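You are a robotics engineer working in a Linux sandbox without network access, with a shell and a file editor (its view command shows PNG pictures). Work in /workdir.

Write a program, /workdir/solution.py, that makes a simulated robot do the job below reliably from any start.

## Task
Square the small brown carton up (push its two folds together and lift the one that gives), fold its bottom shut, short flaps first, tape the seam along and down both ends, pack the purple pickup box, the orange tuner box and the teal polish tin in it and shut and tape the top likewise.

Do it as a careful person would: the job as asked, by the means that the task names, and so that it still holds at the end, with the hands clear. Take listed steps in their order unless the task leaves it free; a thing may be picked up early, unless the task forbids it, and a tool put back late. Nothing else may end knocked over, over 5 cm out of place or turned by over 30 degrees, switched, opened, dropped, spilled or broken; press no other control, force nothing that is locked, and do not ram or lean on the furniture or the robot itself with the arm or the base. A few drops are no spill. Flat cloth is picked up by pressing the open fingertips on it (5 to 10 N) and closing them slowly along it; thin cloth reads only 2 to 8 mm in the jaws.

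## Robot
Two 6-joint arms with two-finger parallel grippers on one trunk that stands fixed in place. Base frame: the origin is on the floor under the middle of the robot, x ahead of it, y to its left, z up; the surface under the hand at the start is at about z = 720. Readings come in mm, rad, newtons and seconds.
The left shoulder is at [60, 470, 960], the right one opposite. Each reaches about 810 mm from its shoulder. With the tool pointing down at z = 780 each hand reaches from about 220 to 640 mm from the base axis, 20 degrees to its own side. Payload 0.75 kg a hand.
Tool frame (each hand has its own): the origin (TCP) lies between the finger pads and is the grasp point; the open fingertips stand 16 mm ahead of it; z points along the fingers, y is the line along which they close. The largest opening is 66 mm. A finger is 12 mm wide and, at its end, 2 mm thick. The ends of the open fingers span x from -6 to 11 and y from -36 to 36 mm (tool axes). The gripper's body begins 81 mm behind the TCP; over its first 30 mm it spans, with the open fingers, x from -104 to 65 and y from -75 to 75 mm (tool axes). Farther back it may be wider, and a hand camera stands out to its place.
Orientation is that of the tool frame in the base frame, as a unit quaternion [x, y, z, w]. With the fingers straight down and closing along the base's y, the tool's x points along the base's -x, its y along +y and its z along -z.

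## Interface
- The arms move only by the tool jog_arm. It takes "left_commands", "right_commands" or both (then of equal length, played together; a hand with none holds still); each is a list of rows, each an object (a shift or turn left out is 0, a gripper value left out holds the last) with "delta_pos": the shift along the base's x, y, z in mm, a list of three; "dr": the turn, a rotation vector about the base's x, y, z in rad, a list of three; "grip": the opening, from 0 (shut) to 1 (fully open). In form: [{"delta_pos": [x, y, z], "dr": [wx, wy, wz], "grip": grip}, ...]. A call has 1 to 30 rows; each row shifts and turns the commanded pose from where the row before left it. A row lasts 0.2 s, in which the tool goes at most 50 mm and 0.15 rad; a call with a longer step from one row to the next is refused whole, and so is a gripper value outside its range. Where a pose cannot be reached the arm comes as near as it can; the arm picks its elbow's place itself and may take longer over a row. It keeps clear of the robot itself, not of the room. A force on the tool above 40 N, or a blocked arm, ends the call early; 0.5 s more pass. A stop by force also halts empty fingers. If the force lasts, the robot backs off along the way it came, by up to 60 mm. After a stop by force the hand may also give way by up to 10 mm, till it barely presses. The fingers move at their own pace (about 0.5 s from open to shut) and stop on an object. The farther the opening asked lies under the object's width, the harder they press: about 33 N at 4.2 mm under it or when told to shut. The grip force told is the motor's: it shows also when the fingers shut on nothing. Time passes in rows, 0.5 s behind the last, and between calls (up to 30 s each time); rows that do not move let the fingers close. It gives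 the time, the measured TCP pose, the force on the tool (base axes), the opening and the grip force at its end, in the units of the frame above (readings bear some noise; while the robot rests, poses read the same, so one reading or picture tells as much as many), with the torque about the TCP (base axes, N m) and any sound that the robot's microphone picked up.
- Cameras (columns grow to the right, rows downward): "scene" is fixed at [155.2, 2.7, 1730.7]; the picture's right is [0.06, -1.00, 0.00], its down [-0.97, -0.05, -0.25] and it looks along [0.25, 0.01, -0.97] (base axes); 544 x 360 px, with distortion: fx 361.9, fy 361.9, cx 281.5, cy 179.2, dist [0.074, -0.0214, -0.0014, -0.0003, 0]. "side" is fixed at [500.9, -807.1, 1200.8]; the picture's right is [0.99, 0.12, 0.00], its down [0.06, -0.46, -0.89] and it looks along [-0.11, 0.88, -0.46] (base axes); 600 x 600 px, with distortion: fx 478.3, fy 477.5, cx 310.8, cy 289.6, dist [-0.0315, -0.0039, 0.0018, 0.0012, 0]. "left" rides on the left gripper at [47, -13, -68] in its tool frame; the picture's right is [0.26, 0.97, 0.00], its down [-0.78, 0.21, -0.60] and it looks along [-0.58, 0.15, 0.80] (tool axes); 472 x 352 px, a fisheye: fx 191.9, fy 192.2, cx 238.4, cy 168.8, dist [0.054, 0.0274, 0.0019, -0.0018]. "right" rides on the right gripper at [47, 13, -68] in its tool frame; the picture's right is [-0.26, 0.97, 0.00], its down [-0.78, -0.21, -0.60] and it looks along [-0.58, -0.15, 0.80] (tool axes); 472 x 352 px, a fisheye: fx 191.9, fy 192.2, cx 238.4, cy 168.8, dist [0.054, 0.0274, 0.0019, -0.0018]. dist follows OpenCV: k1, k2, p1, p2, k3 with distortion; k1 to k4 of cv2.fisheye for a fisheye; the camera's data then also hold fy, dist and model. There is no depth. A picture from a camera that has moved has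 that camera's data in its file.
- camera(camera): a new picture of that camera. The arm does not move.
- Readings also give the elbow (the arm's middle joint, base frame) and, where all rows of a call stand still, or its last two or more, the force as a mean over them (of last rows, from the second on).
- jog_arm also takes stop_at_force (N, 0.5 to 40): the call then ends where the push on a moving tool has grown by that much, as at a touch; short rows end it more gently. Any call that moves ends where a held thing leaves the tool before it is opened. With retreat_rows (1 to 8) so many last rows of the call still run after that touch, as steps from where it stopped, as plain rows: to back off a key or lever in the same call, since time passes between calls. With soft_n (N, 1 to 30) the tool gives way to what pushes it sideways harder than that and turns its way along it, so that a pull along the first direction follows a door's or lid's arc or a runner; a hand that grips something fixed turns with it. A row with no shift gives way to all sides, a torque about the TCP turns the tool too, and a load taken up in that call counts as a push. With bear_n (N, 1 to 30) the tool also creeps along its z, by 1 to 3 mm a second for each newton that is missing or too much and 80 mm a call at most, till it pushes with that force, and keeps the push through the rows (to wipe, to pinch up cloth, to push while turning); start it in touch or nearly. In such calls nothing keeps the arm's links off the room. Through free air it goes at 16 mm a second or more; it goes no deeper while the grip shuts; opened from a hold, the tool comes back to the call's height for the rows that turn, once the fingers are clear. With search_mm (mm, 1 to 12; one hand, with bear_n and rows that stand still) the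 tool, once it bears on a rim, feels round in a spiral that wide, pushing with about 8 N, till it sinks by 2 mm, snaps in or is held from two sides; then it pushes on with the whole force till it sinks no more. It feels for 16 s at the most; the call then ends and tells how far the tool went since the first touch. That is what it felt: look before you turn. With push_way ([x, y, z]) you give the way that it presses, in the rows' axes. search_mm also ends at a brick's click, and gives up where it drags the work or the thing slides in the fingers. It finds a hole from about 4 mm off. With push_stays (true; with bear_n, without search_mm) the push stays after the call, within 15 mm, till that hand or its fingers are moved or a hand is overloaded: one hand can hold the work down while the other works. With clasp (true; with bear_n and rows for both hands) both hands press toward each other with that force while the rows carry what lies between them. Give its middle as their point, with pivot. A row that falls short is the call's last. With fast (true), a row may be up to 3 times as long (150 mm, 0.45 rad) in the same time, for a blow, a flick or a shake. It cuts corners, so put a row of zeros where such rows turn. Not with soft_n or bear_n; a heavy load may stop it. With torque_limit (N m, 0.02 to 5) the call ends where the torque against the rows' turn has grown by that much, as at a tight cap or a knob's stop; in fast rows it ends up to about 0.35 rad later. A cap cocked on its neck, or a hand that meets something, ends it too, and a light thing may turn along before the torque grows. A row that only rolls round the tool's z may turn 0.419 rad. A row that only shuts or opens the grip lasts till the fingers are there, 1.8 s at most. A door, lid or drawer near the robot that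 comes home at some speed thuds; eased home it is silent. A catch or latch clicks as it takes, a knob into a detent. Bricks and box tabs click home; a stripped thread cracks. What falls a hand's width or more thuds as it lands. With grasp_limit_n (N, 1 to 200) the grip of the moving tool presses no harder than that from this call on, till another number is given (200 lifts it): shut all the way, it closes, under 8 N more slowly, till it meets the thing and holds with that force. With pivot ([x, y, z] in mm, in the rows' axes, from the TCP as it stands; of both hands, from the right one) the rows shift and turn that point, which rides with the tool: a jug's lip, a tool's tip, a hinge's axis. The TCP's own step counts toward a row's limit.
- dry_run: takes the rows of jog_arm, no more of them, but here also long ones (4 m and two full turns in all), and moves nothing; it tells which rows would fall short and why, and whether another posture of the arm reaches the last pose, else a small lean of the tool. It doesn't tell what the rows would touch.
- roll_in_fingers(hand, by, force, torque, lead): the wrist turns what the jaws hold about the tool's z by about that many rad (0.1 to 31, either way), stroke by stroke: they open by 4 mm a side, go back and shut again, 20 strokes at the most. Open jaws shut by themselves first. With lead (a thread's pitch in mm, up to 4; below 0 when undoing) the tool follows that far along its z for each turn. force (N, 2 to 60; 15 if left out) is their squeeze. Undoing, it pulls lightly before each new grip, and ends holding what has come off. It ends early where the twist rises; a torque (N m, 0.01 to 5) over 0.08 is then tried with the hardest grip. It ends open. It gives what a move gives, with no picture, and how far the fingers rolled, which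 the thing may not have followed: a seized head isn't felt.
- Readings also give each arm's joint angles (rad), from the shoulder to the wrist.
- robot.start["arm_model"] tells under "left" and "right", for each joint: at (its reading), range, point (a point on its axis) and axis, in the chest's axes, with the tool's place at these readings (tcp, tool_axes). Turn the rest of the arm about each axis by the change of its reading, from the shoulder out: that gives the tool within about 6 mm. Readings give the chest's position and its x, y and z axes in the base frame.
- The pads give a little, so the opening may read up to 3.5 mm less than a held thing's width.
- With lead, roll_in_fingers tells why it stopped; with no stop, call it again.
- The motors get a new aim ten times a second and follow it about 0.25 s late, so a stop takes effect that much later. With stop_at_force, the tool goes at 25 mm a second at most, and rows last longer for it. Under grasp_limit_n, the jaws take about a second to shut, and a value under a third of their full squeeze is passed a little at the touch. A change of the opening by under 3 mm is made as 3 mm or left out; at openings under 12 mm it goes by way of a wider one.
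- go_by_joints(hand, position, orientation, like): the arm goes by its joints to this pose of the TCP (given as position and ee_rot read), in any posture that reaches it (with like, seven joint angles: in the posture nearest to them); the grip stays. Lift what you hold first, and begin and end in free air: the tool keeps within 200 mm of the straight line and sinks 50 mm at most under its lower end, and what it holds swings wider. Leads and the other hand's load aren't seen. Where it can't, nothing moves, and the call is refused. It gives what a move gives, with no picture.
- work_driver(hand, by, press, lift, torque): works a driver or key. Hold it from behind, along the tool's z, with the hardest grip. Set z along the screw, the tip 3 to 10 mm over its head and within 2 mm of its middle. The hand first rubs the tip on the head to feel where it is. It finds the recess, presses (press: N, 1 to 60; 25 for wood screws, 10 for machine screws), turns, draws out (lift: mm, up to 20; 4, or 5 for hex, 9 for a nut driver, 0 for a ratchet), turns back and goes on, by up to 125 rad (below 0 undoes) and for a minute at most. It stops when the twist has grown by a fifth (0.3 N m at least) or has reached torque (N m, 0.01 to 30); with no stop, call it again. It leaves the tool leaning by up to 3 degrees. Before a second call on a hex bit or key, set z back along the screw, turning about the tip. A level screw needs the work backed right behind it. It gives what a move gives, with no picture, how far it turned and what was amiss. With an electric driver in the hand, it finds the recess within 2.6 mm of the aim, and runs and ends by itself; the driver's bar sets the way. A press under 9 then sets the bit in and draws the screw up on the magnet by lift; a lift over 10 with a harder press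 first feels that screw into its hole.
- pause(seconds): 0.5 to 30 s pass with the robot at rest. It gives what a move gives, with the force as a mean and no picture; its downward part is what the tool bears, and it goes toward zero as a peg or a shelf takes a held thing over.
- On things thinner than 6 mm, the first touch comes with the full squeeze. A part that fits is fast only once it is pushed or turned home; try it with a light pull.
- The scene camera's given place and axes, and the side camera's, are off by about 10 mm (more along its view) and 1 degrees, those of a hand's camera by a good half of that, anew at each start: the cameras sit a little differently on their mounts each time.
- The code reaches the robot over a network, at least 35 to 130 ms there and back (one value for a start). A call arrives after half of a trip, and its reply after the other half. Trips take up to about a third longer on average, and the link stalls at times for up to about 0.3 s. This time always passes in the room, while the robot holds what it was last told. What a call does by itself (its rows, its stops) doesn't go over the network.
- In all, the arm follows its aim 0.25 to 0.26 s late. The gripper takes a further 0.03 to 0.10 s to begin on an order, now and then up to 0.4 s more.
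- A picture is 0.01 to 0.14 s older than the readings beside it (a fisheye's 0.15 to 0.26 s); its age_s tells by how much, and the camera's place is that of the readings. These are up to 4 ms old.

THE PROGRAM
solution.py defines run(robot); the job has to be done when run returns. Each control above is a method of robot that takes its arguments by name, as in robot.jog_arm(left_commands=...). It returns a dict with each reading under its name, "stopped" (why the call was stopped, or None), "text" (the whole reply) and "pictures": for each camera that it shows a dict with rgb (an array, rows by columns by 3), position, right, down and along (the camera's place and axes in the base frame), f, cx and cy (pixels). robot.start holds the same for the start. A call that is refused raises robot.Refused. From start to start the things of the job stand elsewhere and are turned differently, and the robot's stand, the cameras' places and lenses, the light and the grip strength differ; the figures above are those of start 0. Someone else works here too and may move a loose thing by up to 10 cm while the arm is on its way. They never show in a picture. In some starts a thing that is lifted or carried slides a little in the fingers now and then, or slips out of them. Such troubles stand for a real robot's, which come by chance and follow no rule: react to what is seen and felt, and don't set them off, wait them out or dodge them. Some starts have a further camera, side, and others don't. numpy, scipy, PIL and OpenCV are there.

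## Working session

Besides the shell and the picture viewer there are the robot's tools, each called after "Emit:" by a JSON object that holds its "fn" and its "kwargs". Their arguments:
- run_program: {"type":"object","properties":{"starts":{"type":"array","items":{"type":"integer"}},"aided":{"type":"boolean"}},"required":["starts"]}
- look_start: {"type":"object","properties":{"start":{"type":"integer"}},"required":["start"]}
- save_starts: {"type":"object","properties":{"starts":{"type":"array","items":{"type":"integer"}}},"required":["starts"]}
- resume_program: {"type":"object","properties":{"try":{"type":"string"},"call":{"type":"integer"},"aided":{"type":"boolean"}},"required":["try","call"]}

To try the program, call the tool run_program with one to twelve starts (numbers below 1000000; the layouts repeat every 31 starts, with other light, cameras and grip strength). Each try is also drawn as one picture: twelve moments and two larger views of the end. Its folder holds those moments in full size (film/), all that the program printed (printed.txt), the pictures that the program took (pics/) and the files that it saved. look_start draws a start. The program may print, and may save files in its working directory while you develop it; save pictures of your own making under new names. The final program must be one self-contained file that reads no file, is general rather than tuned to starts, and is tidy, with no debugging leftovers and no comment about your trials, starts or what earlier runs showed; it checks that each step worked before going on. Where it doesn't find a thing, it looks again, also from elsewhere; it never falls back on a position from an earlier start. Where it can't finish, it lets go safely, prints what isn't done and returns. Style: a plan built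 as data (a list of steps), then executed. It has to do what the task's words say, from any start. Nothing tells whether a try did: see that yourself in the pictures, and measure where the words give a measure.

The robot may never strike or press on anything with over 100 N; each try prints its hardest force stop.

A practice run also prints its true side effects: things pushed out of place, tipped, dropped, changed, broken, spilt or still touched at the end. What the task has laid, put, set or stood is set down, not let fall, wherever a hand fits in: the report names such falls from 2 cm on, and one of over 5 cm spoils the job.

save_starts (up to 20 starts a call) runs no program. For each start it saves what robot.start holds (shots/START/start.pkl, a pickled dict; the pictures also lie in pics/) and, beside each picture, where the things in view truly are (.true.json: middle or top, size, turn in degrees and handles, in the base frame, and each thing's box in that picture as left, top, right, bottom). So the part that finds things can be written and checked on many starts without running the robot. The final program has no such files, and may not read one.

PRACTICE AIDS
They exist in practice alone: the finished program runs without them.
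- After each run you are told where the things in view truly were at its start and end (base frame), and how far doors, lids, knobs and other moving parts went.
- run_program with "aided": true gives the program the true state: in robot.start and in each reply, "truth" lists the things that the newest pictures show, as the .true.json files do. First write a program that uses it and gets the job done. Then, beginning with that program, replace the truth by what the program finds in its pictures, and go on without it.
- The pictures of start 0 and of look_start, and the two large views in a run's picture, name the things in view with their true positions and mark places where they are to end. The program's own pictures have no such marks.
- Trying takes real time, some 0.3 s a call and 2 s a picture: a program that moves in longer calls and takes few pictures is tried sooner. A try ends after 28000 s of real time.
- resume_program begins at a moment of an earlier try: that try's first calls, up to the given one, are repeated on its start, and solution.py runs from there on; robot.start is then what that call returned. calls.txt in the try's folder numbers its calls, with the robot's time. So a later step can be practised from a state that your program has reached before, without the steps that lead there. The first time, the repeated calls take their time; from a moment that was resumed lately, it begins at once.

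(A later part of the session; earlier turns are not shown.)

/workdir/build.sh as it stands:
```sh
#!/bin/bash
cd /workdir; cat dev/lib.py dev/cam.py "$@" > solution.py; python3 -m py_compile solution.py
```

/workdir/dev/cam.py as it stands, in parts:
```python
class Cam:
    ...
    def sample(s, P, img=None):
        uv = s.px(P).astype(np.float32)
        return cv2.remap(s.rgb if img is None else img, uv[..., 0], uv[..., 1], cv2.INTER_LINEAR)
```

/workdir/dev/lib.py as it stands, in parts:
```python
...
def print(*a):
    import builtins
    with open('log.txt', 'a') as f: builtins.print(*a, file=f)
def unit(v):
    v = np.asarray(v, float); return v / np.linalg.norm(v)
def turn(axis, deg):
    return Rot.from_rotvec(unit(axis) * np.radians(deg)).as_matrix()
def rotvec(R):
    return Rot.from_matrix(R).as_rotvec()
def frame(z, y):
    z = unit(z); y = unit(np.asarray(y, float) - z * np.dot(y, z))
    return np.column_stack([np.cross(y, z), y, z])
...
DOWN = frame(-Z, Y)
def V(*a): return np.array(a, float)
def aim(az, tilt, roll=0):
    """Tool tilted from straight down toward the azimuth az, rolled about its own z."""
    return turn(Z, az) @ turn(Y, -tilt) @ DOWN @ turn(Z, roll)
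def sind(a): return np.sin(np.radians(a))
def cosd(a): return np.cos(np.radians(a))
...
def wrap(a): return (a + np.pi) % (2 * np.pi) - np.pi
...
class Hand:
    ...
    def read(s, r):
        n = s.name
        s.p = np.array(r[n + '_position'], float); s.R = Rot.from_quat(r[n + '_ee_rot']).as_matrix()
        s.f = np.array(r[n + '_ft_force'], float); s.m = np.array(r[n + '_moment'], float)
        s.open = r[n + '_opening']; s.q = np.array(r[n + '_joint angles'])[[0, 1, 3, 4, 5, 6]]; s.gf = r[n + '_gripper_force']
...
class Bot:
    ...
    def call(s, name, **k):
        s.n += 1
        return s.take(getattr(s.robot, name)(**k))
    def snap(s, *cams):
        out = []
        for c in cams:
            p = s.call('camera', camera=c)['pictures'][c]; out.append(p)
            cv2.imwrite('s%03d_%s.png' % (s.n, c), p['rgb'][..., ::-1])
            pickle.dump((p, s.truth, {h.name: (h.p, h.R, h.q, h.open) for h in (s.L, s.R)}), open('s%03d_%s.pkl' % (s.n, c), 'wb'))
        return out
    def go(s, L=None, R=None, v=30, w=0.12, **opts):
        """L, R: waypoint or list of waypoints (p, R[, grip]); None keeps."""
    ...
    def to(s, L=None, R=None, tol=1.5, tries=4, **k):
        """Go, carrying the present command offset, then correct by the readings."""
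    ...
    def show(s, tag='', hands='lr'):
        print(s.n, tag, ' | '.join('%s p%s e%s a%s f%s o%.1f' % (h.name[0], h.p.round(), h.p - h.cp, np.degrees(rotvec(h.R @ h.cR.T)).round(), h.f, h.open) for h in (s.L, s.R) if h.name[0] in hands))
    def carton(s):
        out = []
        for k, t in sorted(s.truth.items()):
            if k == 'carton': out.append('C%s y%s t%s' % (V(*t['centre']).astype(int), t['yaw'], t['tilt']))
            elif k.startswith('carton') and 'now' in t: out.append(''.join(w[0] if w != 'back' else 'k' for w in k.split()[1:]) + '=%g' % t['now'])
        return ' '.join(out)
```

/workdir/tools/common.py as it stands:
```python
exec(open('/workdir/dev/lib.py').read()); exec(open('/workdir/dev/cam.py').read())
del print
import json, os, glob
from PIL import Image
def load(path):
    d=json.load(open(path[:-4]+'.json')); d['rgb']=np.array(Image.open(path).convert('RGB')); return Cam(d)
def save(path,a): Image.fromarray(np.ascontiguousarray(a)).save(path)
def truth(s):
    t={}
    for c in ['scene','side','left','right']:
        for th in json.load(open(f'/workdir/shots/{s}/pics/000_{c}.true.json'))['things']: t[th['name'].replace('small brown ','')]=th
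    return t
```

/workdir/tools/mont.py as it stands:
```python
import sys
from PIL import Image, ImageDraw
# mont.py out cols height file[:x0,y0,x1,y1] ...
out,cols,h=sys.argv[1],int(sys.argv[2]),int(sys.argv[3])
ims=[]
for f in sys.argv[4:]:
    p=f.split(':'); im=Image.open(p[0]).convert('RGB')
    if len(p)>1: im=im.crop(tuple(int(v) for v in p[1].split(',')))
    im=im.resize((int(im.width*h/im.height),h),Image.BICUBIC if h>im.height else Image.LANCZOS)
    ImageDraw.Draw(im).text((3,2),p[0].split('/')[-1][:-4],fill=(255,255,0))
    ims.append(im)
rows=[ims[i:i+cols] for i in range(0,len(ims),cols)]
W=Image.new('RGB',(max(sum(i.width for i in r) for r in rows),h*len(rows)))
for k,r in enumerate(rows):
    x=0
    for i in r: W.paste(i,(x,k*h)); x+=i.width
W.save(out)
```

```bash
cd /workdir; R=$(ls -d runs/* | tail -1); cat $R/log.txt | sed 's/kbf.*kw/kw/; s/fbf.*lw/lw/; s/rbf.*rw/rw/'
```

```text
1  l p[370.  48. 764.] e[-1.2  4.2  2.4] a[-0.  1. -0.] f[-0.1  0.6  1. ] o66.0 | r p[ 327. -364.  767.] e[-1.1 -1.   8.4] a[1. 1. 0.] f[-0.7 -0.4  1.6] o66.0
5  l p[371.  37. 741.] e[0.1 1.9 0.7] a[-1.  1. -0.] f[-0.1 -0.8  0.7] o66.0 | r p[ 329. -356.  742.] e[-2.5 -0.8  8.4] a[1. 1. 1.] f[-2.6 -0.9  3.9] o65.7
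9  l p[370.  29. 742.] e[-1.2  4.3  0.2] a[-0.  1. -0.] f[-1.6  2.8  1.8] o66.0 | r p[ 333. -346.  742.] e[-0.1 -1.1  9. ] a[1. 1. 1.] f[0.4 0.  1.9] o66.0
C[357 -88 722] y-96.0 t0 kw=178 lw=2 rw=2
10  l p[370.  29. 742.] e[-1.5  4.4  0. ] a[-0.  1. -0.] f[-2.2  2.6  0.7] o66.0 | r p[ 333. -344.  742.] e[-0.5 -2.   8.9] a[1. 1. 1.] f[0.9 0.3 0.9] o66.0
C[357 -88 722] y-96.0 t0 kw=178 lw=2 rw=2
11  l p[370.  29. 742.] e[-1.5  4.3  0. ] a[-0.  1. -0.] f[-1.8  2.   2.1] o66.0 | r p[ 332. -341.  742.] e[-1.1 -1.6  8.8] a[1. 1. 1.] f[-0.6 -0.5  1.6] o66.0
C[357 -88 722] y-96.0 t0 kw=178 lw=2 rw=2
12  l p[370.  29. 742.] e[-1.4  4.2  0. ] a[-0.  1. -0.] f[-3.   2.3  1.4] o66.0 | r p[ 332. -338.  742.] e[-1.4 -1.4  8.8] a[1. 1. 1.] f[-0.4  0.1  0.9] o66.0
C[357 -88 722] y-96.0 t0 kw=178 lw=2 rw=2
13  l p[370.  29. 742.] e[-1.4  4.2 -0.1] a[-0.  1. -0.] f[-1.7  2.5  0.8] o66.0 | r p[ 332. -336.  742.] e[-1.8 -2.2  8.5] a[1. 1. 1.] f[-1.3 -0.4  1.4] o66.0
C[358 -87 722] y-97.0 t0 kw=178 lw=2 rw=2
14  l p[370.  29. 742.] e[-1.4  4.1 -0.1] a[-0.  1. -0.] f[-1.8  3.1  1.4] o66.0 | r p[ 333. -335.  742.] e[-1.2 -4.6  8.3] a[1. 1. 0.] f[-2.4 -2.5  4.5] o65.7
C[358 -86 722] y-97.0 t0 kw=178 lw=2 rw=2
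18 5 l p[370.  28. 741.] e[-1.4  3.9 -0.2] a[-0.  1. -0.] f[-1.4  1.6  1.5] o66.0 | r p[ 329. -340.  748.] e[-4.4 -1.2  7.5] a[0. 2. 1.] f[-2.   0.9  1.4] o66.0
C[358 -86 722] y-97.0 t0 kw=178 lw=2 rw=2
20 10 l p[370.  28. 741.] e[-1.3  3.8 -0.3] a[-0.  1. -0.] f[-1.5  1.4  0.7] o66.0 | r p[ 330. -339.  755.] e[-4.  -0.7  7.2] a[0. 1. 1.] f[-2.  -0.3  0.5] o66.0
C[358 -86 722] y-97.0 t0 kw=178 lw=2 rw=2
22 20 l p[370.  28. 741.] e[-1.3  3.8 -0.4] a[-0.  1. -0.] f[-1.5  1.7  0.8] o66.0 | r p[ 332. -324.  772.] e[-2.  -1.9  5.7] a[1. 1. 1.] f[1.3 0.2 0. ] o66.0
C[358 -86 722] y-97.0 t0 kw=178 lw=2 rw=2
24 30 l p[370.  28. 741.] e[-1.3  3.7 -0.6] a[-0.  1. -0.] f[-1.1  0.4  1.2] o66.0 | r p[ 332. -314.  792.] e[-2.4 -0.9  6.3] a[0. 1. 1.] f[ 0.2 -0.3  0.2] o66.0
C[358 -86 722] y-97.0 t0 kw=178 lw=2 rw=2
26 45 l p[370.  28. 741.] e[-1.4  3.6 -0.7] a[-0.  1. -0.] f[-0.6 -0.1  1. ] o66.0 | r p[ 333. -296.  815.] e[-4.3 -2.3  4.5] a[1. 1. 1.] f[-0.5 -0.1 -0.1] o66.0
C[358 -86 722] y-97.0 t0 kw=178 lw=2 rw=2
28 60 l p[370.  28. 741.] e[-1.3  3.6 -0.8] a[-0.  1. -0.] f[-0.5  1.6  1.5] o66.0 | r p[ 338. -271.  834.] e[-5.1 -2.6  2.8] a[0. 2. 1.] f[-1.7  0.  -0.1] o66.0
C[358 -86 722] y-97.0 t0 kw=178 lw=2 rw=2
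30 75 l p[370.  28. 741.] e[-1.4  3.6 -1. ] a[-0.  1. -0.] f[-0.4  0.4  0.4] o66.0 | r p[ 343. -241.  847.] e[-3.8 -2.9  4.2] a[1. 2. 1.] f[-1.4 -0.3  0.3] o66.0
C[358 -86 722] y-97.0 t0 kw=178 lw=2 rw=2
32 90 l p[370.  28. 740.] e[-1.5  3.6 -1.2] a[-0.  1. -0.] f[-0.9  0.9  0.9] o66.0 | r p[ 346. -209.  852.] e[-3.5 -2.4  4.8] a[1. 1. 1.] f[-1.9 -0.7 -0.1] o66.0
C[358 -86 722] y-97.0 t0 kw=178 lw=2 rw=2
36 75 l p[370.  28. 740.] e[-1.4  3.6 -1.2] a[-0.  1. -0.] f[-0.5  1.   3.1] o66.0 | r p[ 339. -243.  845.] e[-1.9  0.1  1.9] a[0. 2. 1.] f[ 2.   0.6 -1.7] o66.0
C[358 -86 722] y-97.0 t0 kw=178 lw=2 rw=2
37 60 l p[370.  28. 740.] e[-1.4  3.6 -1.2] a[-0.  1. -0.] f[-0.9  2.   2.7] o66.0 | r p[ 338. -274.  839.] e[ 0.5 -0.4  7.9] a[1. 1. 1.] f[0.3 0.8 1.6] o66.0
C[358 -86 722] y-97.0 t0 kw=178 lw=2 rw=2
38 45 l p[370.  28. 740.] e[-1.4  3.6 -1.2] a[-0.  1. -0.] f[-0.8  2.5  2.5] o66.0 | r p[ 335. -298.  820.] e[ 0.2 -0.   9.1] a[1. 1. 1.] f[ 0.2 -0.2  1. ] o66.0
C[358 -86 722] y-97.0 t0 kw=178 lw=2 rw=2
39 30 l p[370.  28. 740.] e[-1.4  3.6 -1.2] a[-0.  1. -0.] f[-1.1  1.2  2.2] o66.0 | r p[ 330. -318.  793.] e[-2.8  0.2  7.8] a[1. 1. 1.] f[-2.6  1.   1.8] o66.0
C[358 -86 722] y-97.0 t0 kw=178 lw=2 rw=2
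   ? ik right margin -0.04 jump 0.06 [  -6.5   36.9  137.8   86.5   60.2 -173.9] [ 331.9 -326.7  765.6]
40 20 l p[370.  28. 740.] e[-1.4  3.6 -1.2] a[-0.  1. -0.] f[-1.3  1.6  2.2] o66.0 | r p[ 329. -326.  774.] e[-2.6  0.5  8.7] a[1. 1. 1.] f[-1.6  0.3  1.8] o66.0
C[358 -86 722] y-97.0 t0 kw=178 lw=2 rw=2
```

```bash
cd /workdir; cat > dev/e.py <<'E'
def run(robot):
    b=Bot(robot)
    p=V(310,-590,965)
    b.to(R=(p,DOWN)); b.show('a','r'); b.snap('side')
    b.to(R=(p,aim(-90,0))); b.show('b','r'); b.snap('side')
    b.go(R=[(None,None,0)]); b.snap('side','right')
    b.go(R=[(None,None,1)])
    u=turn(Z,-17)@X; w=np.cross(Z,u)
    h=V(281,-523,749)+u*55
    R=aim(-17,0)
    b.go(R=(h+Z*80,R)); b.to(R=(h+Z*40,R)); b.snap('right'); b.to(R=(h-Z*5,R),v=10); b.show('at','r'); b.snap('right','side')
    b.go(R=[(None,None,0)]); b.show('shut','r'); print(b.R.gf); b.snap('right'); print(b.truth['red tape gun'])
    b.go(R=(h+Z*100,R),v=10); b.show('up','r'); print(b.R.m); b.snap('right','side'); print(b.truth['red tape gun'])
    r=b.call('pause',seconds=10); b.show('','r'); print(r['right_mean force'],r['right_moment']); print(b.truth['red tape gun'])
    R=aim(0,0)
    b.go(R=(V(330,-450,1000),R),v=15); b.show('','r'); b.snap('side'); print(b.truth['red tape gun'])
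    R=frame(X*0.3-Y,Z)
    for k in (30,60,90):
        R=turn(Y,k)@DOWN
        R=turn(X,-k)@turn(Z,0)@DOWN
        b.go(R=(V(330,-450,1080),R),v=15); b.show('','r'); b.snap('side','right'); print(b.truth['red tape gun'])
E
./build.sh dev/e.py
```

```text
(no output)
```

Emit:
{"fn": "run_program", "kwargs": {"starts": [8], "aided": true}}

```text
start 8: the program ran to its end; ended at 49 s after 40 calls; force stops 0; side effects: tape gun is still touched; picture: runs/007_start8/film.png
truly, at the start (base frame, mm): small brown carton middle [357.0, -88.0, 722.0], turned -96.0 degrees; purple pickup box middle [477.0, 131.0, 749.0], turned -122.0 degrees; small brown carton inside top [313.0, -84.0, 793.0], turned -96.0 degrees; orange tuner box middle [399.0, 186.0, 751.0], turned -129.0 degrees; teal polish tin middle [322.0, 241.0, 754.0], turned -125.0 degrees; order board middle [399.0, 186.0, 724.0], turned -125.0 degrees; small brown carton left wall middle [361.0, -53.0, 728.0], turned to 2.0 degrees (shut 90.0, open 0.0); small brown carton left bottom flap middle [279.0, -45.0, 728.0], turned to 0.0 degrees (shut 90.0, open 0.0); small brown carton front bottom flap middle [271.0, -79.0, 722.0], turned to 0.0 degrees (shut 90.0, open 0.0); small brown carton left top flap middle [443.0, -62.0, 728.0], turned to 0.0 degrees (shut 90.0, open 0.0); small brown carton front top flap middle [443.0, -98.0, 722.0], turned to 0.0 degrees (shut 90.0, open 0.0); small brown carton back wall middle [342.0, -227.0, 731.0], turned to 178.0 degrees (shut 90.0, open 0.0); small brown carton back bottom flap middle [256.0, -218.0, 731.0], turned to 0.0 degrees (shut 90.0, open 0.0); small brown carton back top flap middle [428.0, -237.0, 731.0], turned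 to 0.0 degrees (shut 90.0, open 0.0); small brown carton right wall middle [338.0, -263.0, 724.0], turned to 2.0 degrees (shut 90.0, open 0.0); small brown carton right bottom flap middle [256.0, -254.0, 724.0], turned to -0.0 degrees (shut 90.0, open 0.0)
truly, at the end (base frame, mm): small brown carton middle [357.0, -88.0, 722.0], turned -96.0 degrees; purple pickup box middle [477.0, 131.0, 749.0], turned -122.0 degrees; small brown carton inside top [313.0, -84.0, 793.0], turned -96.0 degrees; orange tuner box middle [399.0, 186.0, 751.0], turned -129.0 degrees; teal polish tin middle [322.0, 241.0, 754.0], turned -125.0 degrees; red tape gun middle [360.0, -479.0, 1050.0], turned -38.0 degrees; order board middle [399.0, 186.0, 724.0], turned -125.0 degrees; small brown carton left wall middle [361.0, -53.0, 728.0], turned to 2.0 degrees (shut 90.0, open 0.0); small brown carton left top flap middle [443.0, -62.0, 728.0], turned to 0.0 degrees (shut 90.0, open 0.0); small brown carton right wall middle [338.0, -263.0, 724.0], turned to 2.0 degrees (shut 90.0, open 0.0); small brown carton right top flap middle [420.0, -271.0, 724.0], turned to -0.0 degrees (shut 90.0, open 0.0); small brown carton left bottom flap middle [279.0, -45.0, 728.0], turned to 0.0 degrees (shut 90.0, open 0.0); small brown carton right bottom flap middle [256.0, -254.0, 724.0], turned to -0.0 degrees (shut 90.0, open 0.0); small brown carton back wall middle [342.0, -227.0, 731.0], turned to 178.0 degrees (shut 90.0, open 0.0); small brown carton back top flap middle [428.0, -237.0, 731.0], turned to 0.0 degrees (shut 90.0, open 0.0); small brown carton back bottom flap middle [256.0, -218.0, 731.0], turned to 0.0 degrees (shut 90.0, open 0.0)
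truly, parts that move: small brown carton left wall turns from 90 (shut) to 0 (open) degrees: 2 at the start, 2 to 2 on the way, 2 at the end; small brown carton left bottom flap turns from 90 (shut) to 0 (open) degrees: 0 at the start, 0 to 0 on the way, 0 at the end; small brown carton front bottom flap turns from 90 (shut) to 0 (open) degrees: 0 at the start, 0 to 0 on the way, 0 at the end; small brown carton left top flap turns from 90 (shut) to 0 (open) degrees: 0 at the start, 0 to 0 on the way, 0 at the end; small brown carton front top flap turns from 90 (shut) to 0 (open) degrees: 0 at the start, 0 to 0 on the way, 0 at the end; small brown carton back wall turns from 90 (shut) to 0 (open) degrees: 178 at the start, 178 to 178 on the way, 178 at the end; small brown carton back bottom flap turns from 90 (shut) to 0 (open) degrees: 0 at the start, 0 to 0 on the way, 0 at the end; small brown carton back top flap turns from 90 (shut) to 0 (open) degrees: 0 at the start, 0 to 0 on the way, 0 at the end
```

```bash
cd /workdir; R=$(ls -d runs/* | tail -1); cat $R/log.txt; ls $R/s*.png | xargs -n1 basename | tr '\n' ' '; cat > /tmp/a.py <<'E'
exec(open('/workdir/tools/common.py').read())
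R=sorted(glob.glob('runs/*'))[-1]
fs=sorted(glob.glob(R+'/s*_side.pkl'))[:3]
out=[]
for i,f in enumerate(fs):
    p,t,h=pickle.load(open(f,'rb')); cam=Cam(p); tp,tR,q,o=h['right']
    a,z=np.meshgrid(np.arange(-130,130,0.45),np.arange(-230,40,0.45))
    P=tp+a[...,None]*tR[:,0 if i==0 else 1]+z[...,None]*tR[:,2]
    im=cam.sample(P); im=(255*(im/255.)**0.6).astype(np.uint8)
    for k in range(-120,130,20):
        x=int((k+130)/0.45); cv2.line(im,(x,590),(x,599),(0,255,0)); cv2.putText(im,str(k),(x-10,585),0,0.35,(0,255,0))
    for k in range(-220,40,20):
        y=int((k+230)/0.45); cv2.line(im,(0,y),(10,y),(0,255,0)); cv2.putText(im,str(k),(12,y+4),0,0.35,(0,255,0))
    cv2.drawMarker(im,(int(130/0.45),int(230/0.45)),(255,0,0),0,10)
    out.append(im)
save('view/a.png',np.hstack(out))
E
python3 /tmp/a.py
```

```text
2 a r p[ 310. -591.  965.] e[-4.5  2.8  3. ] a[1. 1. 0.] f[-3.2  1.3  0.1] o66.0
7 b r p[ 310. -590.  966.] e[-2.   2.2  5.8] a[-0. -1. -0.] f[0.3 0.1 0.4] o66.0
21 at r p[ 334. -539.  743.] e[-5.7  1.9  6.1] a[ 1. -1.  0.] f[-1.9  1.1  1.3] o66.0
24 shut r p[ 334. -539.  743.] e[-5.   2.1  6.1] a[ 1. -0.  1.] f[-1.6  1.5  0.1] o22.2
32.9
{'name': 'red tape gun', 'centre': [378.0, -541.0, 749.0], 'size': [307.0, 125.0, 58.0], 'yaw': -20.0, 'tilt': 0, 'foot_top_z': [720.0, 778.0], 'handles': [[284.0, -525.0, 749.0]]}
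26 up r p[ 324. -535.  845.] e[-9.5  3.8 -3.7] a[ 1.  1. -0.] f[ 1.4 -0.2 -6.6] o21.9
[ 0.   0.2 -0. ]
{'name': 'red tape gun', 'centre': [371.0, -535.0, 827.0], 'size': [307.0, 125.0, 58.0], 'yaw': -21.0, 'tilt': 33, 'foot_top_z': [715.0, 938.0], 'handles': [[291.0, -524.0, 877.0]]}
29  r p[ 326. -536.  848.] e[-7.4  3.  -1.3] a[ 1.  1. -0.] f[ 0.3 -0.6 -5. ] o21.9
[0.57, -0.04, -5.78] [0.01, 0.18, -0.03]
{'name': 'red tape gun', 'centre': [373.0, -536.0, 828.0], 'size': [307.0, 125.0, 58.0], 'yaw': -20.0, 'tilt': 34, 'foot_top_z': [715.0, 942.0], 'handles': [[294.0, -525.0, 880.0]]}
30  r p[ 324. -452.  996.] e[-5.7 -1.8 -4.2] a[ 1.  2. -0.] f[ 0.3 -0.4 -5.3] o21.9
{'name': 'red tape gun', 'centre': [367.0, -432.0, 976.0], 'size': [307.0, 125.0, 58.0], 'yaw': -1.0, 'tilt': 37, 'foot_top_z': [857.0, 1095.0], 'handles': [[290.0, -448.0, 1030.0]]}
32  r p[ 326. -449. 1080.] e[-4.3  1.  -0.2] a[1. 1. 1.] f[-2.5 -1.6 -6. ] o21.9
{'name': 'red tape gun', 'centre': [363.0, -441.0, 1047.0], 'size': [307.0, 125.0, 58.0], 'yaw': -19.0, 'tilt': 44, 'foot_top_z': [916.0, 1177.0], 'handles': [[288.0, -431.0, 1105.0]]}
35  r p[ 328. -448. 1083.] e[-2.1  2.1  3.2] a[2. 2. 1.] f[ 0.5 -0.2 -2.7] o21.9
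{'name': 'red tape gun', 'centre': [362.0, -457.0, 1045.0], 'size': [307.0, 125.0, 58.0], 'yaw': -32.0, 'tilt': 63, 'foot_top_z': [925.0, 1164.0], 'handles': [[288.0, -421.0, 1093.0]]}
38  r p[ 328. -450. 1083.] e[-1.5 -0.3  2.9] a[2. 3. 0.] f[ 0.5 -0.2 -4.2] o21.9
{'name': 'red tape gun', 'centre': [360.0, -479.0, 1050.0], 'size': [307.0, 125.0, 58.0], 'yaw': -38.0, 'tilt': 88, 'foot_top_z': [974.0, 1127.0], 'handles': [[287.0, -424.0, 1076.0]]}
s003_side.png s008_side.png s010_side.png s011_right.png s018_right.png s022_right.png s023_side.png s025_right.png s027_right.png s028_side.png s031_side.png s033_side.png s034_right.png s036_side.png s037_right.png s039_side.png s040_right.png 
```

View /workdir/view/a.png

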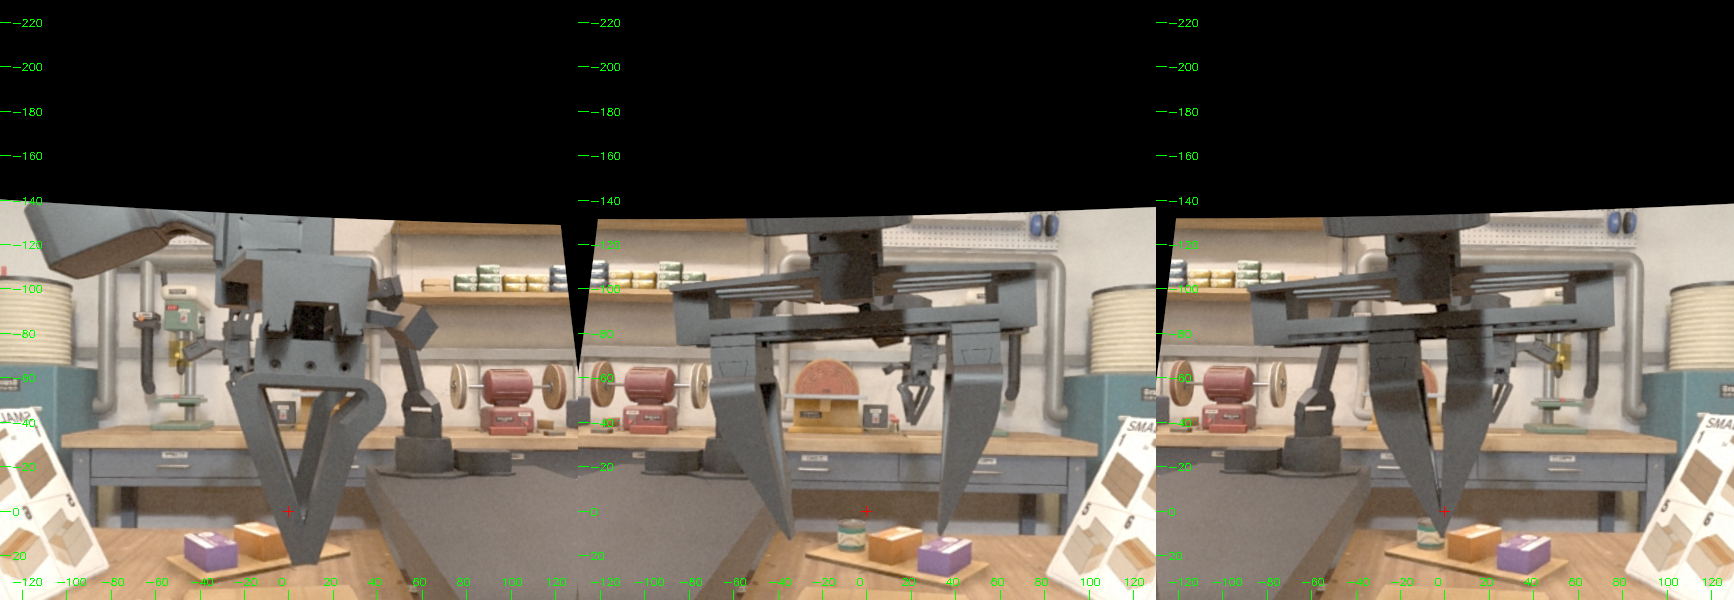

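```bash
cd /workdir; R=$(ls -d runs/* | tail -1); python3 tools/mont.py view/a.png 3 420 $R/s022_right.png $R/s023_side.png:100,200,600,600 $R/s028_side.png:100,150,600,550 $R/s034_right.png $R/s036_side.png:100,0,600,400 $R/s039_side.png:100,0,600,400
```

```text
(no output)
```

View /workdir/view/a.png

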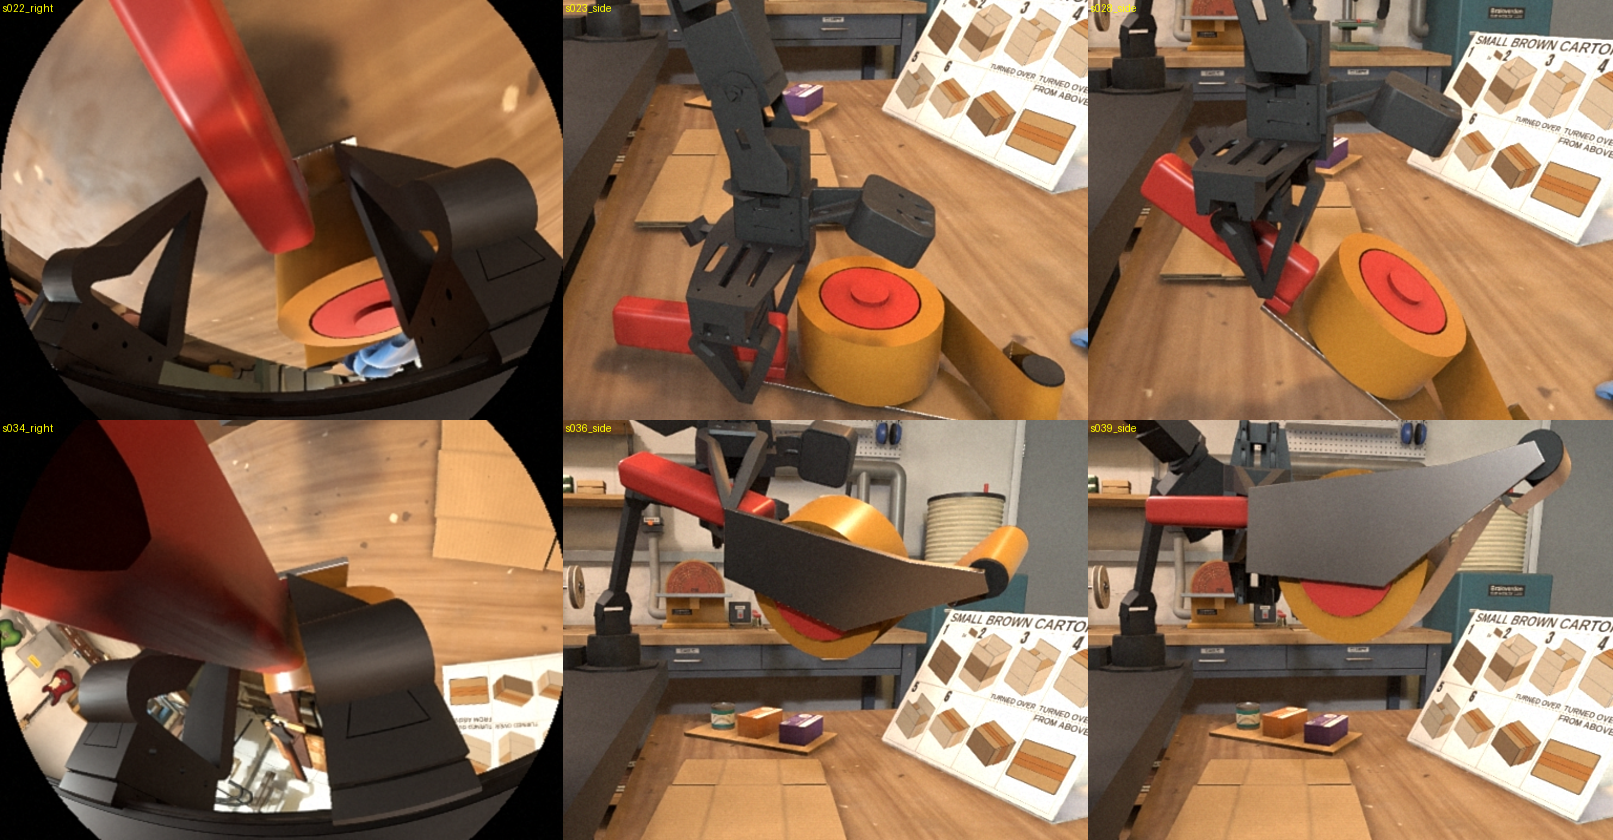

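```bash
cd /workdir; cat > dev/aid.py <<'E'
from scipy.optimize import least_squares
ROLLER = V(142.5, -51.5, 0)
def gun_true(b, guess=None):
    t = b.truth['red tape gun']; c = V(*t['centre']); hv = V(*t['handles'][0]) - c
    def res(r):
        R = Rot.from_rotvec(r).as_matrix(); u = R[:, 0]
        ext = np.abs(R[2]) @ V(307, 125, 58)
        return np.r_[R @ V(-93.8, -18.2, 0) - hv, np.degrees(np.arccos(np.clip(R[2, 2], -1, 1))) - t['tilt'],
                     2 * np.hypot(u[0], u[1]) * np.degrees(wrap(np.arctan2(u[1], u[0]) - np.radians(t['yaw']))), (ext - np.diff(t['foot_top_z'])) / 2]
    gs = [rotvec(guess)] if guess is not None else Rot.random(20, random_state=1).as_rotvec()
    r = min((least_squares(res, g) for g in gs), key=lambda r: r.cost)
    return c, Rot.from_rotvec(r.x).as_matrix()
def gun_in_hand(b):
    c, R = gun_true(b); h = b.R
    return h.R.T @ (c + R @ ROLLER - h.p), h.R.T @ R
def gun_R(travel, lean):
    u = -(Z * cosd(lean) + travel * sind(lean)); w = -(travel * cosd(lean) - Z * sind(lean))
    return np.column_stack([u, w, np.cross(u, w)])
def gun_report(b, tag, travel):
    c, R = gun_true(b); o, G = gun_in_hand(b)
    print('   gun', tag, 'roller', c + R @ ROLLER, 'lean %.0f' % np.degrees(np.arctan2(-R[:, 0] @ travel, -R[2, 0])), 'n', (R[:, 2] * 100).round(), 'in hand', o.round(), 'u', (G[:, 0] * 100).round(), 'M', np.round(b.R.m * 100))
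E
cat > dev/e.py <<'E'
def run(robot):
    b=Bot(robot)
    u=turn(Z,-17)@X; w=np.cross(Z,u)
    h=V(281,-523,749)+u*55
    R=aim(-17,10)
    b.go(R=(h+Z*120,R)); b.to(R=(h+Z*40,R)); b.snap('scene'); b.to(R=(h-Z*6+w*4,R),v=10)
    b.go(R=[(None,None,0)]); b.show('shut','r')
    b.go(R=[(h+Z*40,R),(h+Z*200,R)],v=8); b.show('up','r'); b.snap('side')
    t=unit([-1,0.4,0]); gun_report(b,'up',t)
    o,G=gun_in_hand(b)
    def pose(p,lean):
        R=gun_R(t,lean)@G.T; return p-R@o,R
    S=V(440,-250,733+11)
    b.go(R=pose(S+Z*80,30),v=15,w=0.08); b.show('over','r'); b.snap('side'); gun_report(b,'over',t)
    o,G=gun_in_hand(b)
    RL=aim(-70,35)
    b.go(L=[(V(380,-50,800),RL,0)]); b.to(L=(V(380,-60,752),RL),v=10); b.go(L=(V(380,-60,738),RL),v=3); b.show('hold','l')
    b.to(R=pose(S+Z*12,30),v=10); b.show('near','r'); gun_report(b,'near',t)
    for k in range(8):
        b.go(R=(b.R.cp-Z*2.5,None),v=3); b.show('down','r'); gun_report(b,'',t)
    b.snap('side')
    for k in range(10):
        b.go(R=(b.R.cp+t*10,None),v=4); b.show('drag','r'); gun_report(b,'',t)
    print(b.carton()); b.snap('side','left','scene')
    b.go(R=(b.R.cp+Z*40+t*20,None),v=4); b.show('lift','r'); gun_report(b,'',t); b.snap('side')
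E
./build.sh dev/aid.py dev/e.py
```

```text
(no output)
```

Emit:
{"fn": "run_program", "kwargs": {"starts": [8], "aided": true}}

```text
start 8: the program ran to its end; ended at 61 s after 45 calls; force stops 0; side effects: order carton left is still touched; tape gun is still touched; picture: runs/008_start8/film.png
truly, at the start (base frame, mm): small brown carton middle [357.0, -88.0, 722.0], turned -96.0 degrees; purple pickup box middle [477.0, 131.0, 749.0], turned -122.0 degrees; small brown carton inside top [313.0, -84.0, 793.0], turned -96.0 degrees; orange tuner box middle [399.0, 186.0, 751.0], turned -129.0 degrees; teal polish tin middle [322.0, 241.0, 754.0], turned -125.0 degrees; order board middle [399.0, 186.0, 724.0], turned -125.0 degrees; small brown carton left wall middle [361.0, -53.0, 728.0], turned to 2.0 degrees (shut 90.0, open 0.0); small brown carton left bottom flap middle [279.0, -45.0, 728.0], turned to 0.0 degrees (shut 90.0, open 0.0); small brown carton front bottom flap middle [271.0, -79.0, 722.0], turned to 0.0 degrees (shut 90.0, open 0.0); small brown carton left top flap middle [443.0, -62.0, 728.0], turned to 0.0 degrees (shut 90.0, open 0.0); small brown carton front top flap middle [443.0, -98.0, 722.0], turned to 0.0 degrees (shut 90.0, open 0.0); small brown carton back wall middle [342.0, -227.0, 731.0], turned to 178.0 degrees (shut 90.0, open 0.0); small brown carton back bottom flap middle [256.0, -218.0, 731.0], turned to 0.0 degrees (shut 90.0, open 0.0); small brown carton back top flap middle [428.0, -237.0, 731.0], turned to 0.0 degrees (shut 90.0, open 0.0); small brown carton right wall middle [338.0, -263.0, 724.0], turned to 2.0 degrees (shut 90.0, open 0.0); small brown carton right bottom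 flap middle [256.0, -254.0, 724.0], turned to -0.0 degrees (shut 90.0, open 0.0)
truly, at the end (base frame, mm): purple pickup box middle [477.0, 131.0, 749.0], turned -122.0 degrees; small brown carton inside top [314.0, -85.0, 793.0], turned -96.0 degrees; orange tuner box middle [399.0, 186.0, 751.0], turned -129.0 degrees; teal polish tin middle [322.0, 241.0, 754.0], turned -125.0 degrees; small brown carton left wall middle [362.0, -55.0, 728.0], turned to 2.0 degrees (shut 90.0, open 0.0); small brown carton left top flap middle [444.0, -64.0, 728.0], turned to 0.0 degrees (shut 90.0, open 0.0); red tape gun middle [300.0, -197.0, 918.0], turned -27.0 degrees; small brown carton front top flap middle [444.0, -100.0, 722.0], turned to 0.0 degrees (shut 90.0, open 0.0); small brown carton left bottom flap middle [280.0, -46.0, 728.0], turned to 0.0 degrees (shut 90.0, open 0.0); small brown carton front bottom flap middle [272.0, -80.0, 722.0], turned to 0.0 degrees (shut 90.0, open 0.0); small brown carton back wall middle [342.0, -229.0, 731.0], turned to 178.0 degrees (shut 90.0, open 0.0); small brown carton back top flap middle [428.0, -239.0, 730.0], turned to 0.5 degrees (shut 90.0, open 0.0); small brown carton back bottom flap middle [257.0, -220.0, 731.0], turned to 0.0 degrees (shut 90.0, open 0.0); small brown carton right wall middle [339.0, -264.0, 724.0], turned to 2.0 degrees (shut 90.0, open 0.0); small brown carton right top flap middle [421.0, -273.0, 724.0], turned to -0.1 degrees (shut 90.0, open 0.0); small brown carton right bottom flap middle [257.0, -255.0, 724.0], turned to -0.0 degrees (shut 90.0, open 0.0)
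truly, parts that move: small brown carton left wall turns from 90 (shut) to 0 (open) degrees: 2 at the start, 2 to 2 on the way, 2 at the end; small brown carton left bottom flap turns from 90 (shut) to 0 (open) degrees: 0 at the start, 0 to 0 on the way, 0 at the end; small brown carton front bottom flap turns from 90 (shut) to 0 (open) degrees: 0 at the start, 0 to 0 on the way, 0 at the end; small brown carton left top flap turns from 90 (shut) to 0 (open) degrees: 0 at the start, 0 to 0 on the way, 0 at the end; small brown carton front top flap turns from 90 (shut) to 0 (open) degrees: 0 at the start, 0 to 0 on the way, 0 at the end; small brown carton back wall turns from 90 (shut) to 0 (open) degrees: 178 at the start, 178 to 178 on the way, 178 at the end; small brown carton back bottom flap turns from 90 (shut) to 0 (open) degrees: 0 at the start, 0 to 0 on the way, 0 at the end; small brown carton back top flap turns from 90 (shut) to 0 (open) degrees: 0 at the start, 0 to 0.6 on the way, 0.5 at the end
```

```bash
cd /workdir; R=$(ls -d runs/* | tail -1); cat $R/log.txt; ls $R/s*.png | xargs -n1 basename | tr '\n' ' '; F=($R/s*_side.png); python3 tools/mont.py view/a.png 3 420 ${F[1]}:0,50,500,550 ${F[2]}:100,200,450,500 ${F[3]}:100,200,450,500 ${F[4]}:100,200,450,500 $R/s*_left.png $(ls $R/s*_scene.png | tail -1):200,100,480,300
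```

```text
9 shut r p[ 336. -535.  743.] e[-2.7  1.5  6.1] a[ 0. -1.  0.] f[-2.4  0.5  3.2] o22.2
10 up r p[ 329. -536.  943.] e[-5.   3.5 -5.6] a[1. 2. 0.] f[ 1.3  0.1 -5.5] o21.9
   gun up roller [ 487.5 -628.5  912.3] lean 75 n [30.  9. 95.] in hand [-173.  -44.   56.] u [-92.  -6.  39.] M [-1. 20.  2.]
12 over r p[ 386. -222.  999.] e[-0.3 -3.4 -0.9] a[-0.  2. -2.] f[-0.1  1.  -2.6] o21.9
   gun over roller [ 442.5 -252.7  819.9] lean 28 n [-59. -80. -14.] in hand [-175.  -40.   64.] u [-91.  -8.  41.] M [ 3. 18.  0.]
17 hold l p[382. -63. 750.] e[ 1.8 -3.  11.7] a[-1.  0. -0.] f[-0.6  3.6 10.2] o0.0
21 near r p[ 377. -208.  928.] e[ -6.7  -2.5 -10.4] a[-1.  3. -1.] f[-0.4 -0.3 -5.8] o21.9
   gun near roller [ 431.3 -254.6  752.3] lean 29 n [-38. -93.   4.] in hand [-174.  -39.   65.] u [-90.  -7.  42.] M [16. 19.  2.]
22 down r p[ 377. -208.  928.] e[-6.3 -2.4 -7.4] a[-1.  3. -2.] f[-0.5 -0.1 -4.4] o21.9
   gun  roller [ 430.2 -254.4  752.2] lean 28 n [-37. -93.   4.] in hand [-174.  -40.   65.] u [-90.  -8.  42.] M [ 4. 22. -2.]
23 down r p[ 378. -208.  930.] e[-5.8 -2.1 -3.7] a[-1.  2. -2.] f[-1.3  0.3 -3.2] o21.9
   gun  roller [ 431.7 -253.6  753.2] lean 28 n [-37. -93.   3.] in hand [-174.  -40.   65.] u [-90.  -8.  42.] M [ 2. 20. -2.]
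24 down r p[ 379. -207.  930.] e[-4.7 -1.6 -0.3] a[-1.  2. -1.] f[-0.7 -0.4 -2.2] o21.9
   gun  roller [ 435.2 -253.   754.4] lean 29 n [-39. -92.   2.] in hand [-174.  -40.   65.] u [-90.  -7.  42.] M [ 0. 23.  1.]
25 down r p[ 380. -207.  928.] e[-4.  -1.7 -0.5] a[-1.  2. -2.] f[ 0.3  1.  -1.2] o21.9
   gun  roller [ 436.2 -253.   751.4] lean 29 n [-39. -92.   2.] in hand [-175.  -40.   65.] u [-90.  -7.  42.] M [ 4. 20. -1.]
26 down r p[ 380. -207.  925.] e[-3.7 -1.5 -0.6] a[-1.  2. -1.] f[-0.1 -0.4 -1.5] o21.9
   gun  roller [ 436.2 -253.   749.4] lean 29 n [-39. -92.   2.] in hand [-174.  -40.   65.] u [-90.  -7.  42.] M [ 1. 20. -1.]
27 down r p[ 380. -207.  922.] e[-3.2 -1.3 -1. ] a[-1.  2. -2.] f[-0.6 -0.6 -1.9] o21.9
   gun  roller [ 435.2 -251.4  746.3] lean 29 n [-40. -92.   2.] in hand [-173.  -41.   65.] u [-90.  -8.  42.] M [ 2. 22. -1.]
28 down r p[ 381. -207.  921.] e[-2.6 -1.2  0.7] a[-0.  2. -1.] f[ 0.6  0.7 -2.1] o21.9
   gun  roller [ 436.7 -251.9  745.4] lean 29 n [-38. -93.   2.] in hand [-174.  -41.   64.] u [-90.  -8.  42.] M [ 0. 21.  1.]
29 down r p[ 381. -207.  919.] e[-2.3 -1.3  0.7] a[-1.  2. -1.] f[ 0.3  0.1 -1.5] o21.9
   gun  roller [ 437.4 -251.7  742.5] lean 29 n [-39. -92.   2.] in hand [-174.  -41.   65.] u [-91.  -8.  42.] M [ 2. 20. -1.]
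31 drag r p[ 376. -204.  917.] e[ 1.5 -2.1 -1.3] a[-1.  0. -1.] f[ 3.   0.1 -1.5] o21.9
   gun  roller [ 436.6 -252.2  742.3] lean 31 n [-36. -93.   4.] in hand [-175.  -40.   64.] u [-91.  -7.  42.] M [  2. -15.   7.]
32 drag r p[ 367. -200.  917.] e[ 2.  -1.8 -1.2] a[-1.  0. -1.] f[ 3.4  0.9 -2.8] o21.9
   gun  roller [ 425.  -246.6  741.9] lean 30 n [-37. -93.   3.] in hand [-174.  -43.   64.] u [-90.  -9.  42.] M [  6. -19.   3.]
33 drag r p[ 357. -196.  918.] e[ 0.8 -1.7 -0.4] a[-1.  0. -1.] f[ 2.6  0.9 -1.8] o21.9
   gun  roller [ 415.7 -243.8  742.1] lean 30 n [-36. -93.   3.] in hand [-175.  -42.   64.] u [-91.  -8.  41.] M [  5. -19.   8.]
34 drag r p[ 348. -193.  918.] e[ 1.9 -2.3 -0.6] a[-1.  0. -1.] f[ 2.5  0.5 -1.3] o21.9
   gun  roller [ 407.9 -240.1  742.1] lean 30 n [-36. -93.   3.] in hand [-175.  -43.   64.] u [-90.  -8.  42.] M [  1. -22.   5.]
35 drag r p[ 339. -190.  918.] e[ 1.9 -2.4  0.2] a[-1.  0. -1.] f[ 2.5  0.7 -2.8] o21.9
   gun  roller [ 398.6 -237.2  743.3] lean 31 n [-36. -93.   4.] in hand [-175.  -42.   63.] u [-91.  -8.  41.] M [  8. -24.   7.]
36 drag r p[ 330. -186.  919.] e[ 2.2 -2.7  0.4] a[-1.  0. -1.] f[ 2.4  1.4 -2.6] o21.9
   gun  roller [ 389.1 -233.7  743.1] lean 30 n [-38. -92.   3.] in hand [-175.  -43.   64.] u [-91.  -8.  41.] M [  7. -25.   7.]
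37 drag r p[ 320. -182.  919.] e[ 1.5 -1.8  0.8] a[-1.  0. -1.] f[ 1.9  1.4 -2.3] o21.9
   gun  roller [ 380.  -229.3  743.3] lean 31 n [-37. -93.   3.] in hand [-176.  -42.   64.] u [-91.  -7.  41.] M [ 10. -20.   5.]
38 drag r p[ 312. -179.  919.] e[ 2.1 -3.   1. ] a[-1. -0. -1.] f[ 2.4  1.6 -1.8] o21.9
   gun  roller [ 370.6 -226.2  743.3] lean 31 n [-36. -93.   4.] in hand [-175.  -44.   64.] u [-91.  -8.  41.] M [  4. -22.   4.]
39 drag r p[ 302. -175.  919.] e[ 2.3 -2.3  0.8] a[-1. -0. -1.] f[3.3 1.5 0.4] o21.9
   gun  roller [ 362.8 -222.8  743.5] lean 31 n [-37. -93.   3.] in hand [-176.  -43.   63.] u [-91.  -8.  41.] M [ -5. -25.   6.]
40 drag r p[ 293. -171.  920.] e[ 2.1 -2.4  1.5] a[-1. -0. -1.] f[ 2.6  1.5 -1. ] o21.9
   gun  roller [ 351.1 -217.7  743.1] lean 30 n [-38. -92.   3.] in hand [-175.  -45.   64.] u [-91.  -8.  41.] M [  6. -22.   8.]
C[358 -90 722] y-96.0 t0 kbf=0 ktf=0.5 kw=178 fbf=0 ftf=0 lbf=0 ltf=0 lw=2 rbf=-0 rtf=-0.1 rw=2
44 lift r p[ 268. -167.  947.] e[ -4.4  -5.5 -11.3] a[-3.  1. -0.] f[ 4.  -1.2 -7.1] o21.9
   gun  roller [ 319.3 -214.9  768.8] lean 29 n [-34. -94.   7.] in hand [-174.  -48.   65.] u [-90.  -9.  42.] M [ -1. -10.  32.]
s005_scene.png s011_side.png s013_side.png s030_side.png s041_side.png s042_left.png s043_scene.png s045_side.png 
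```

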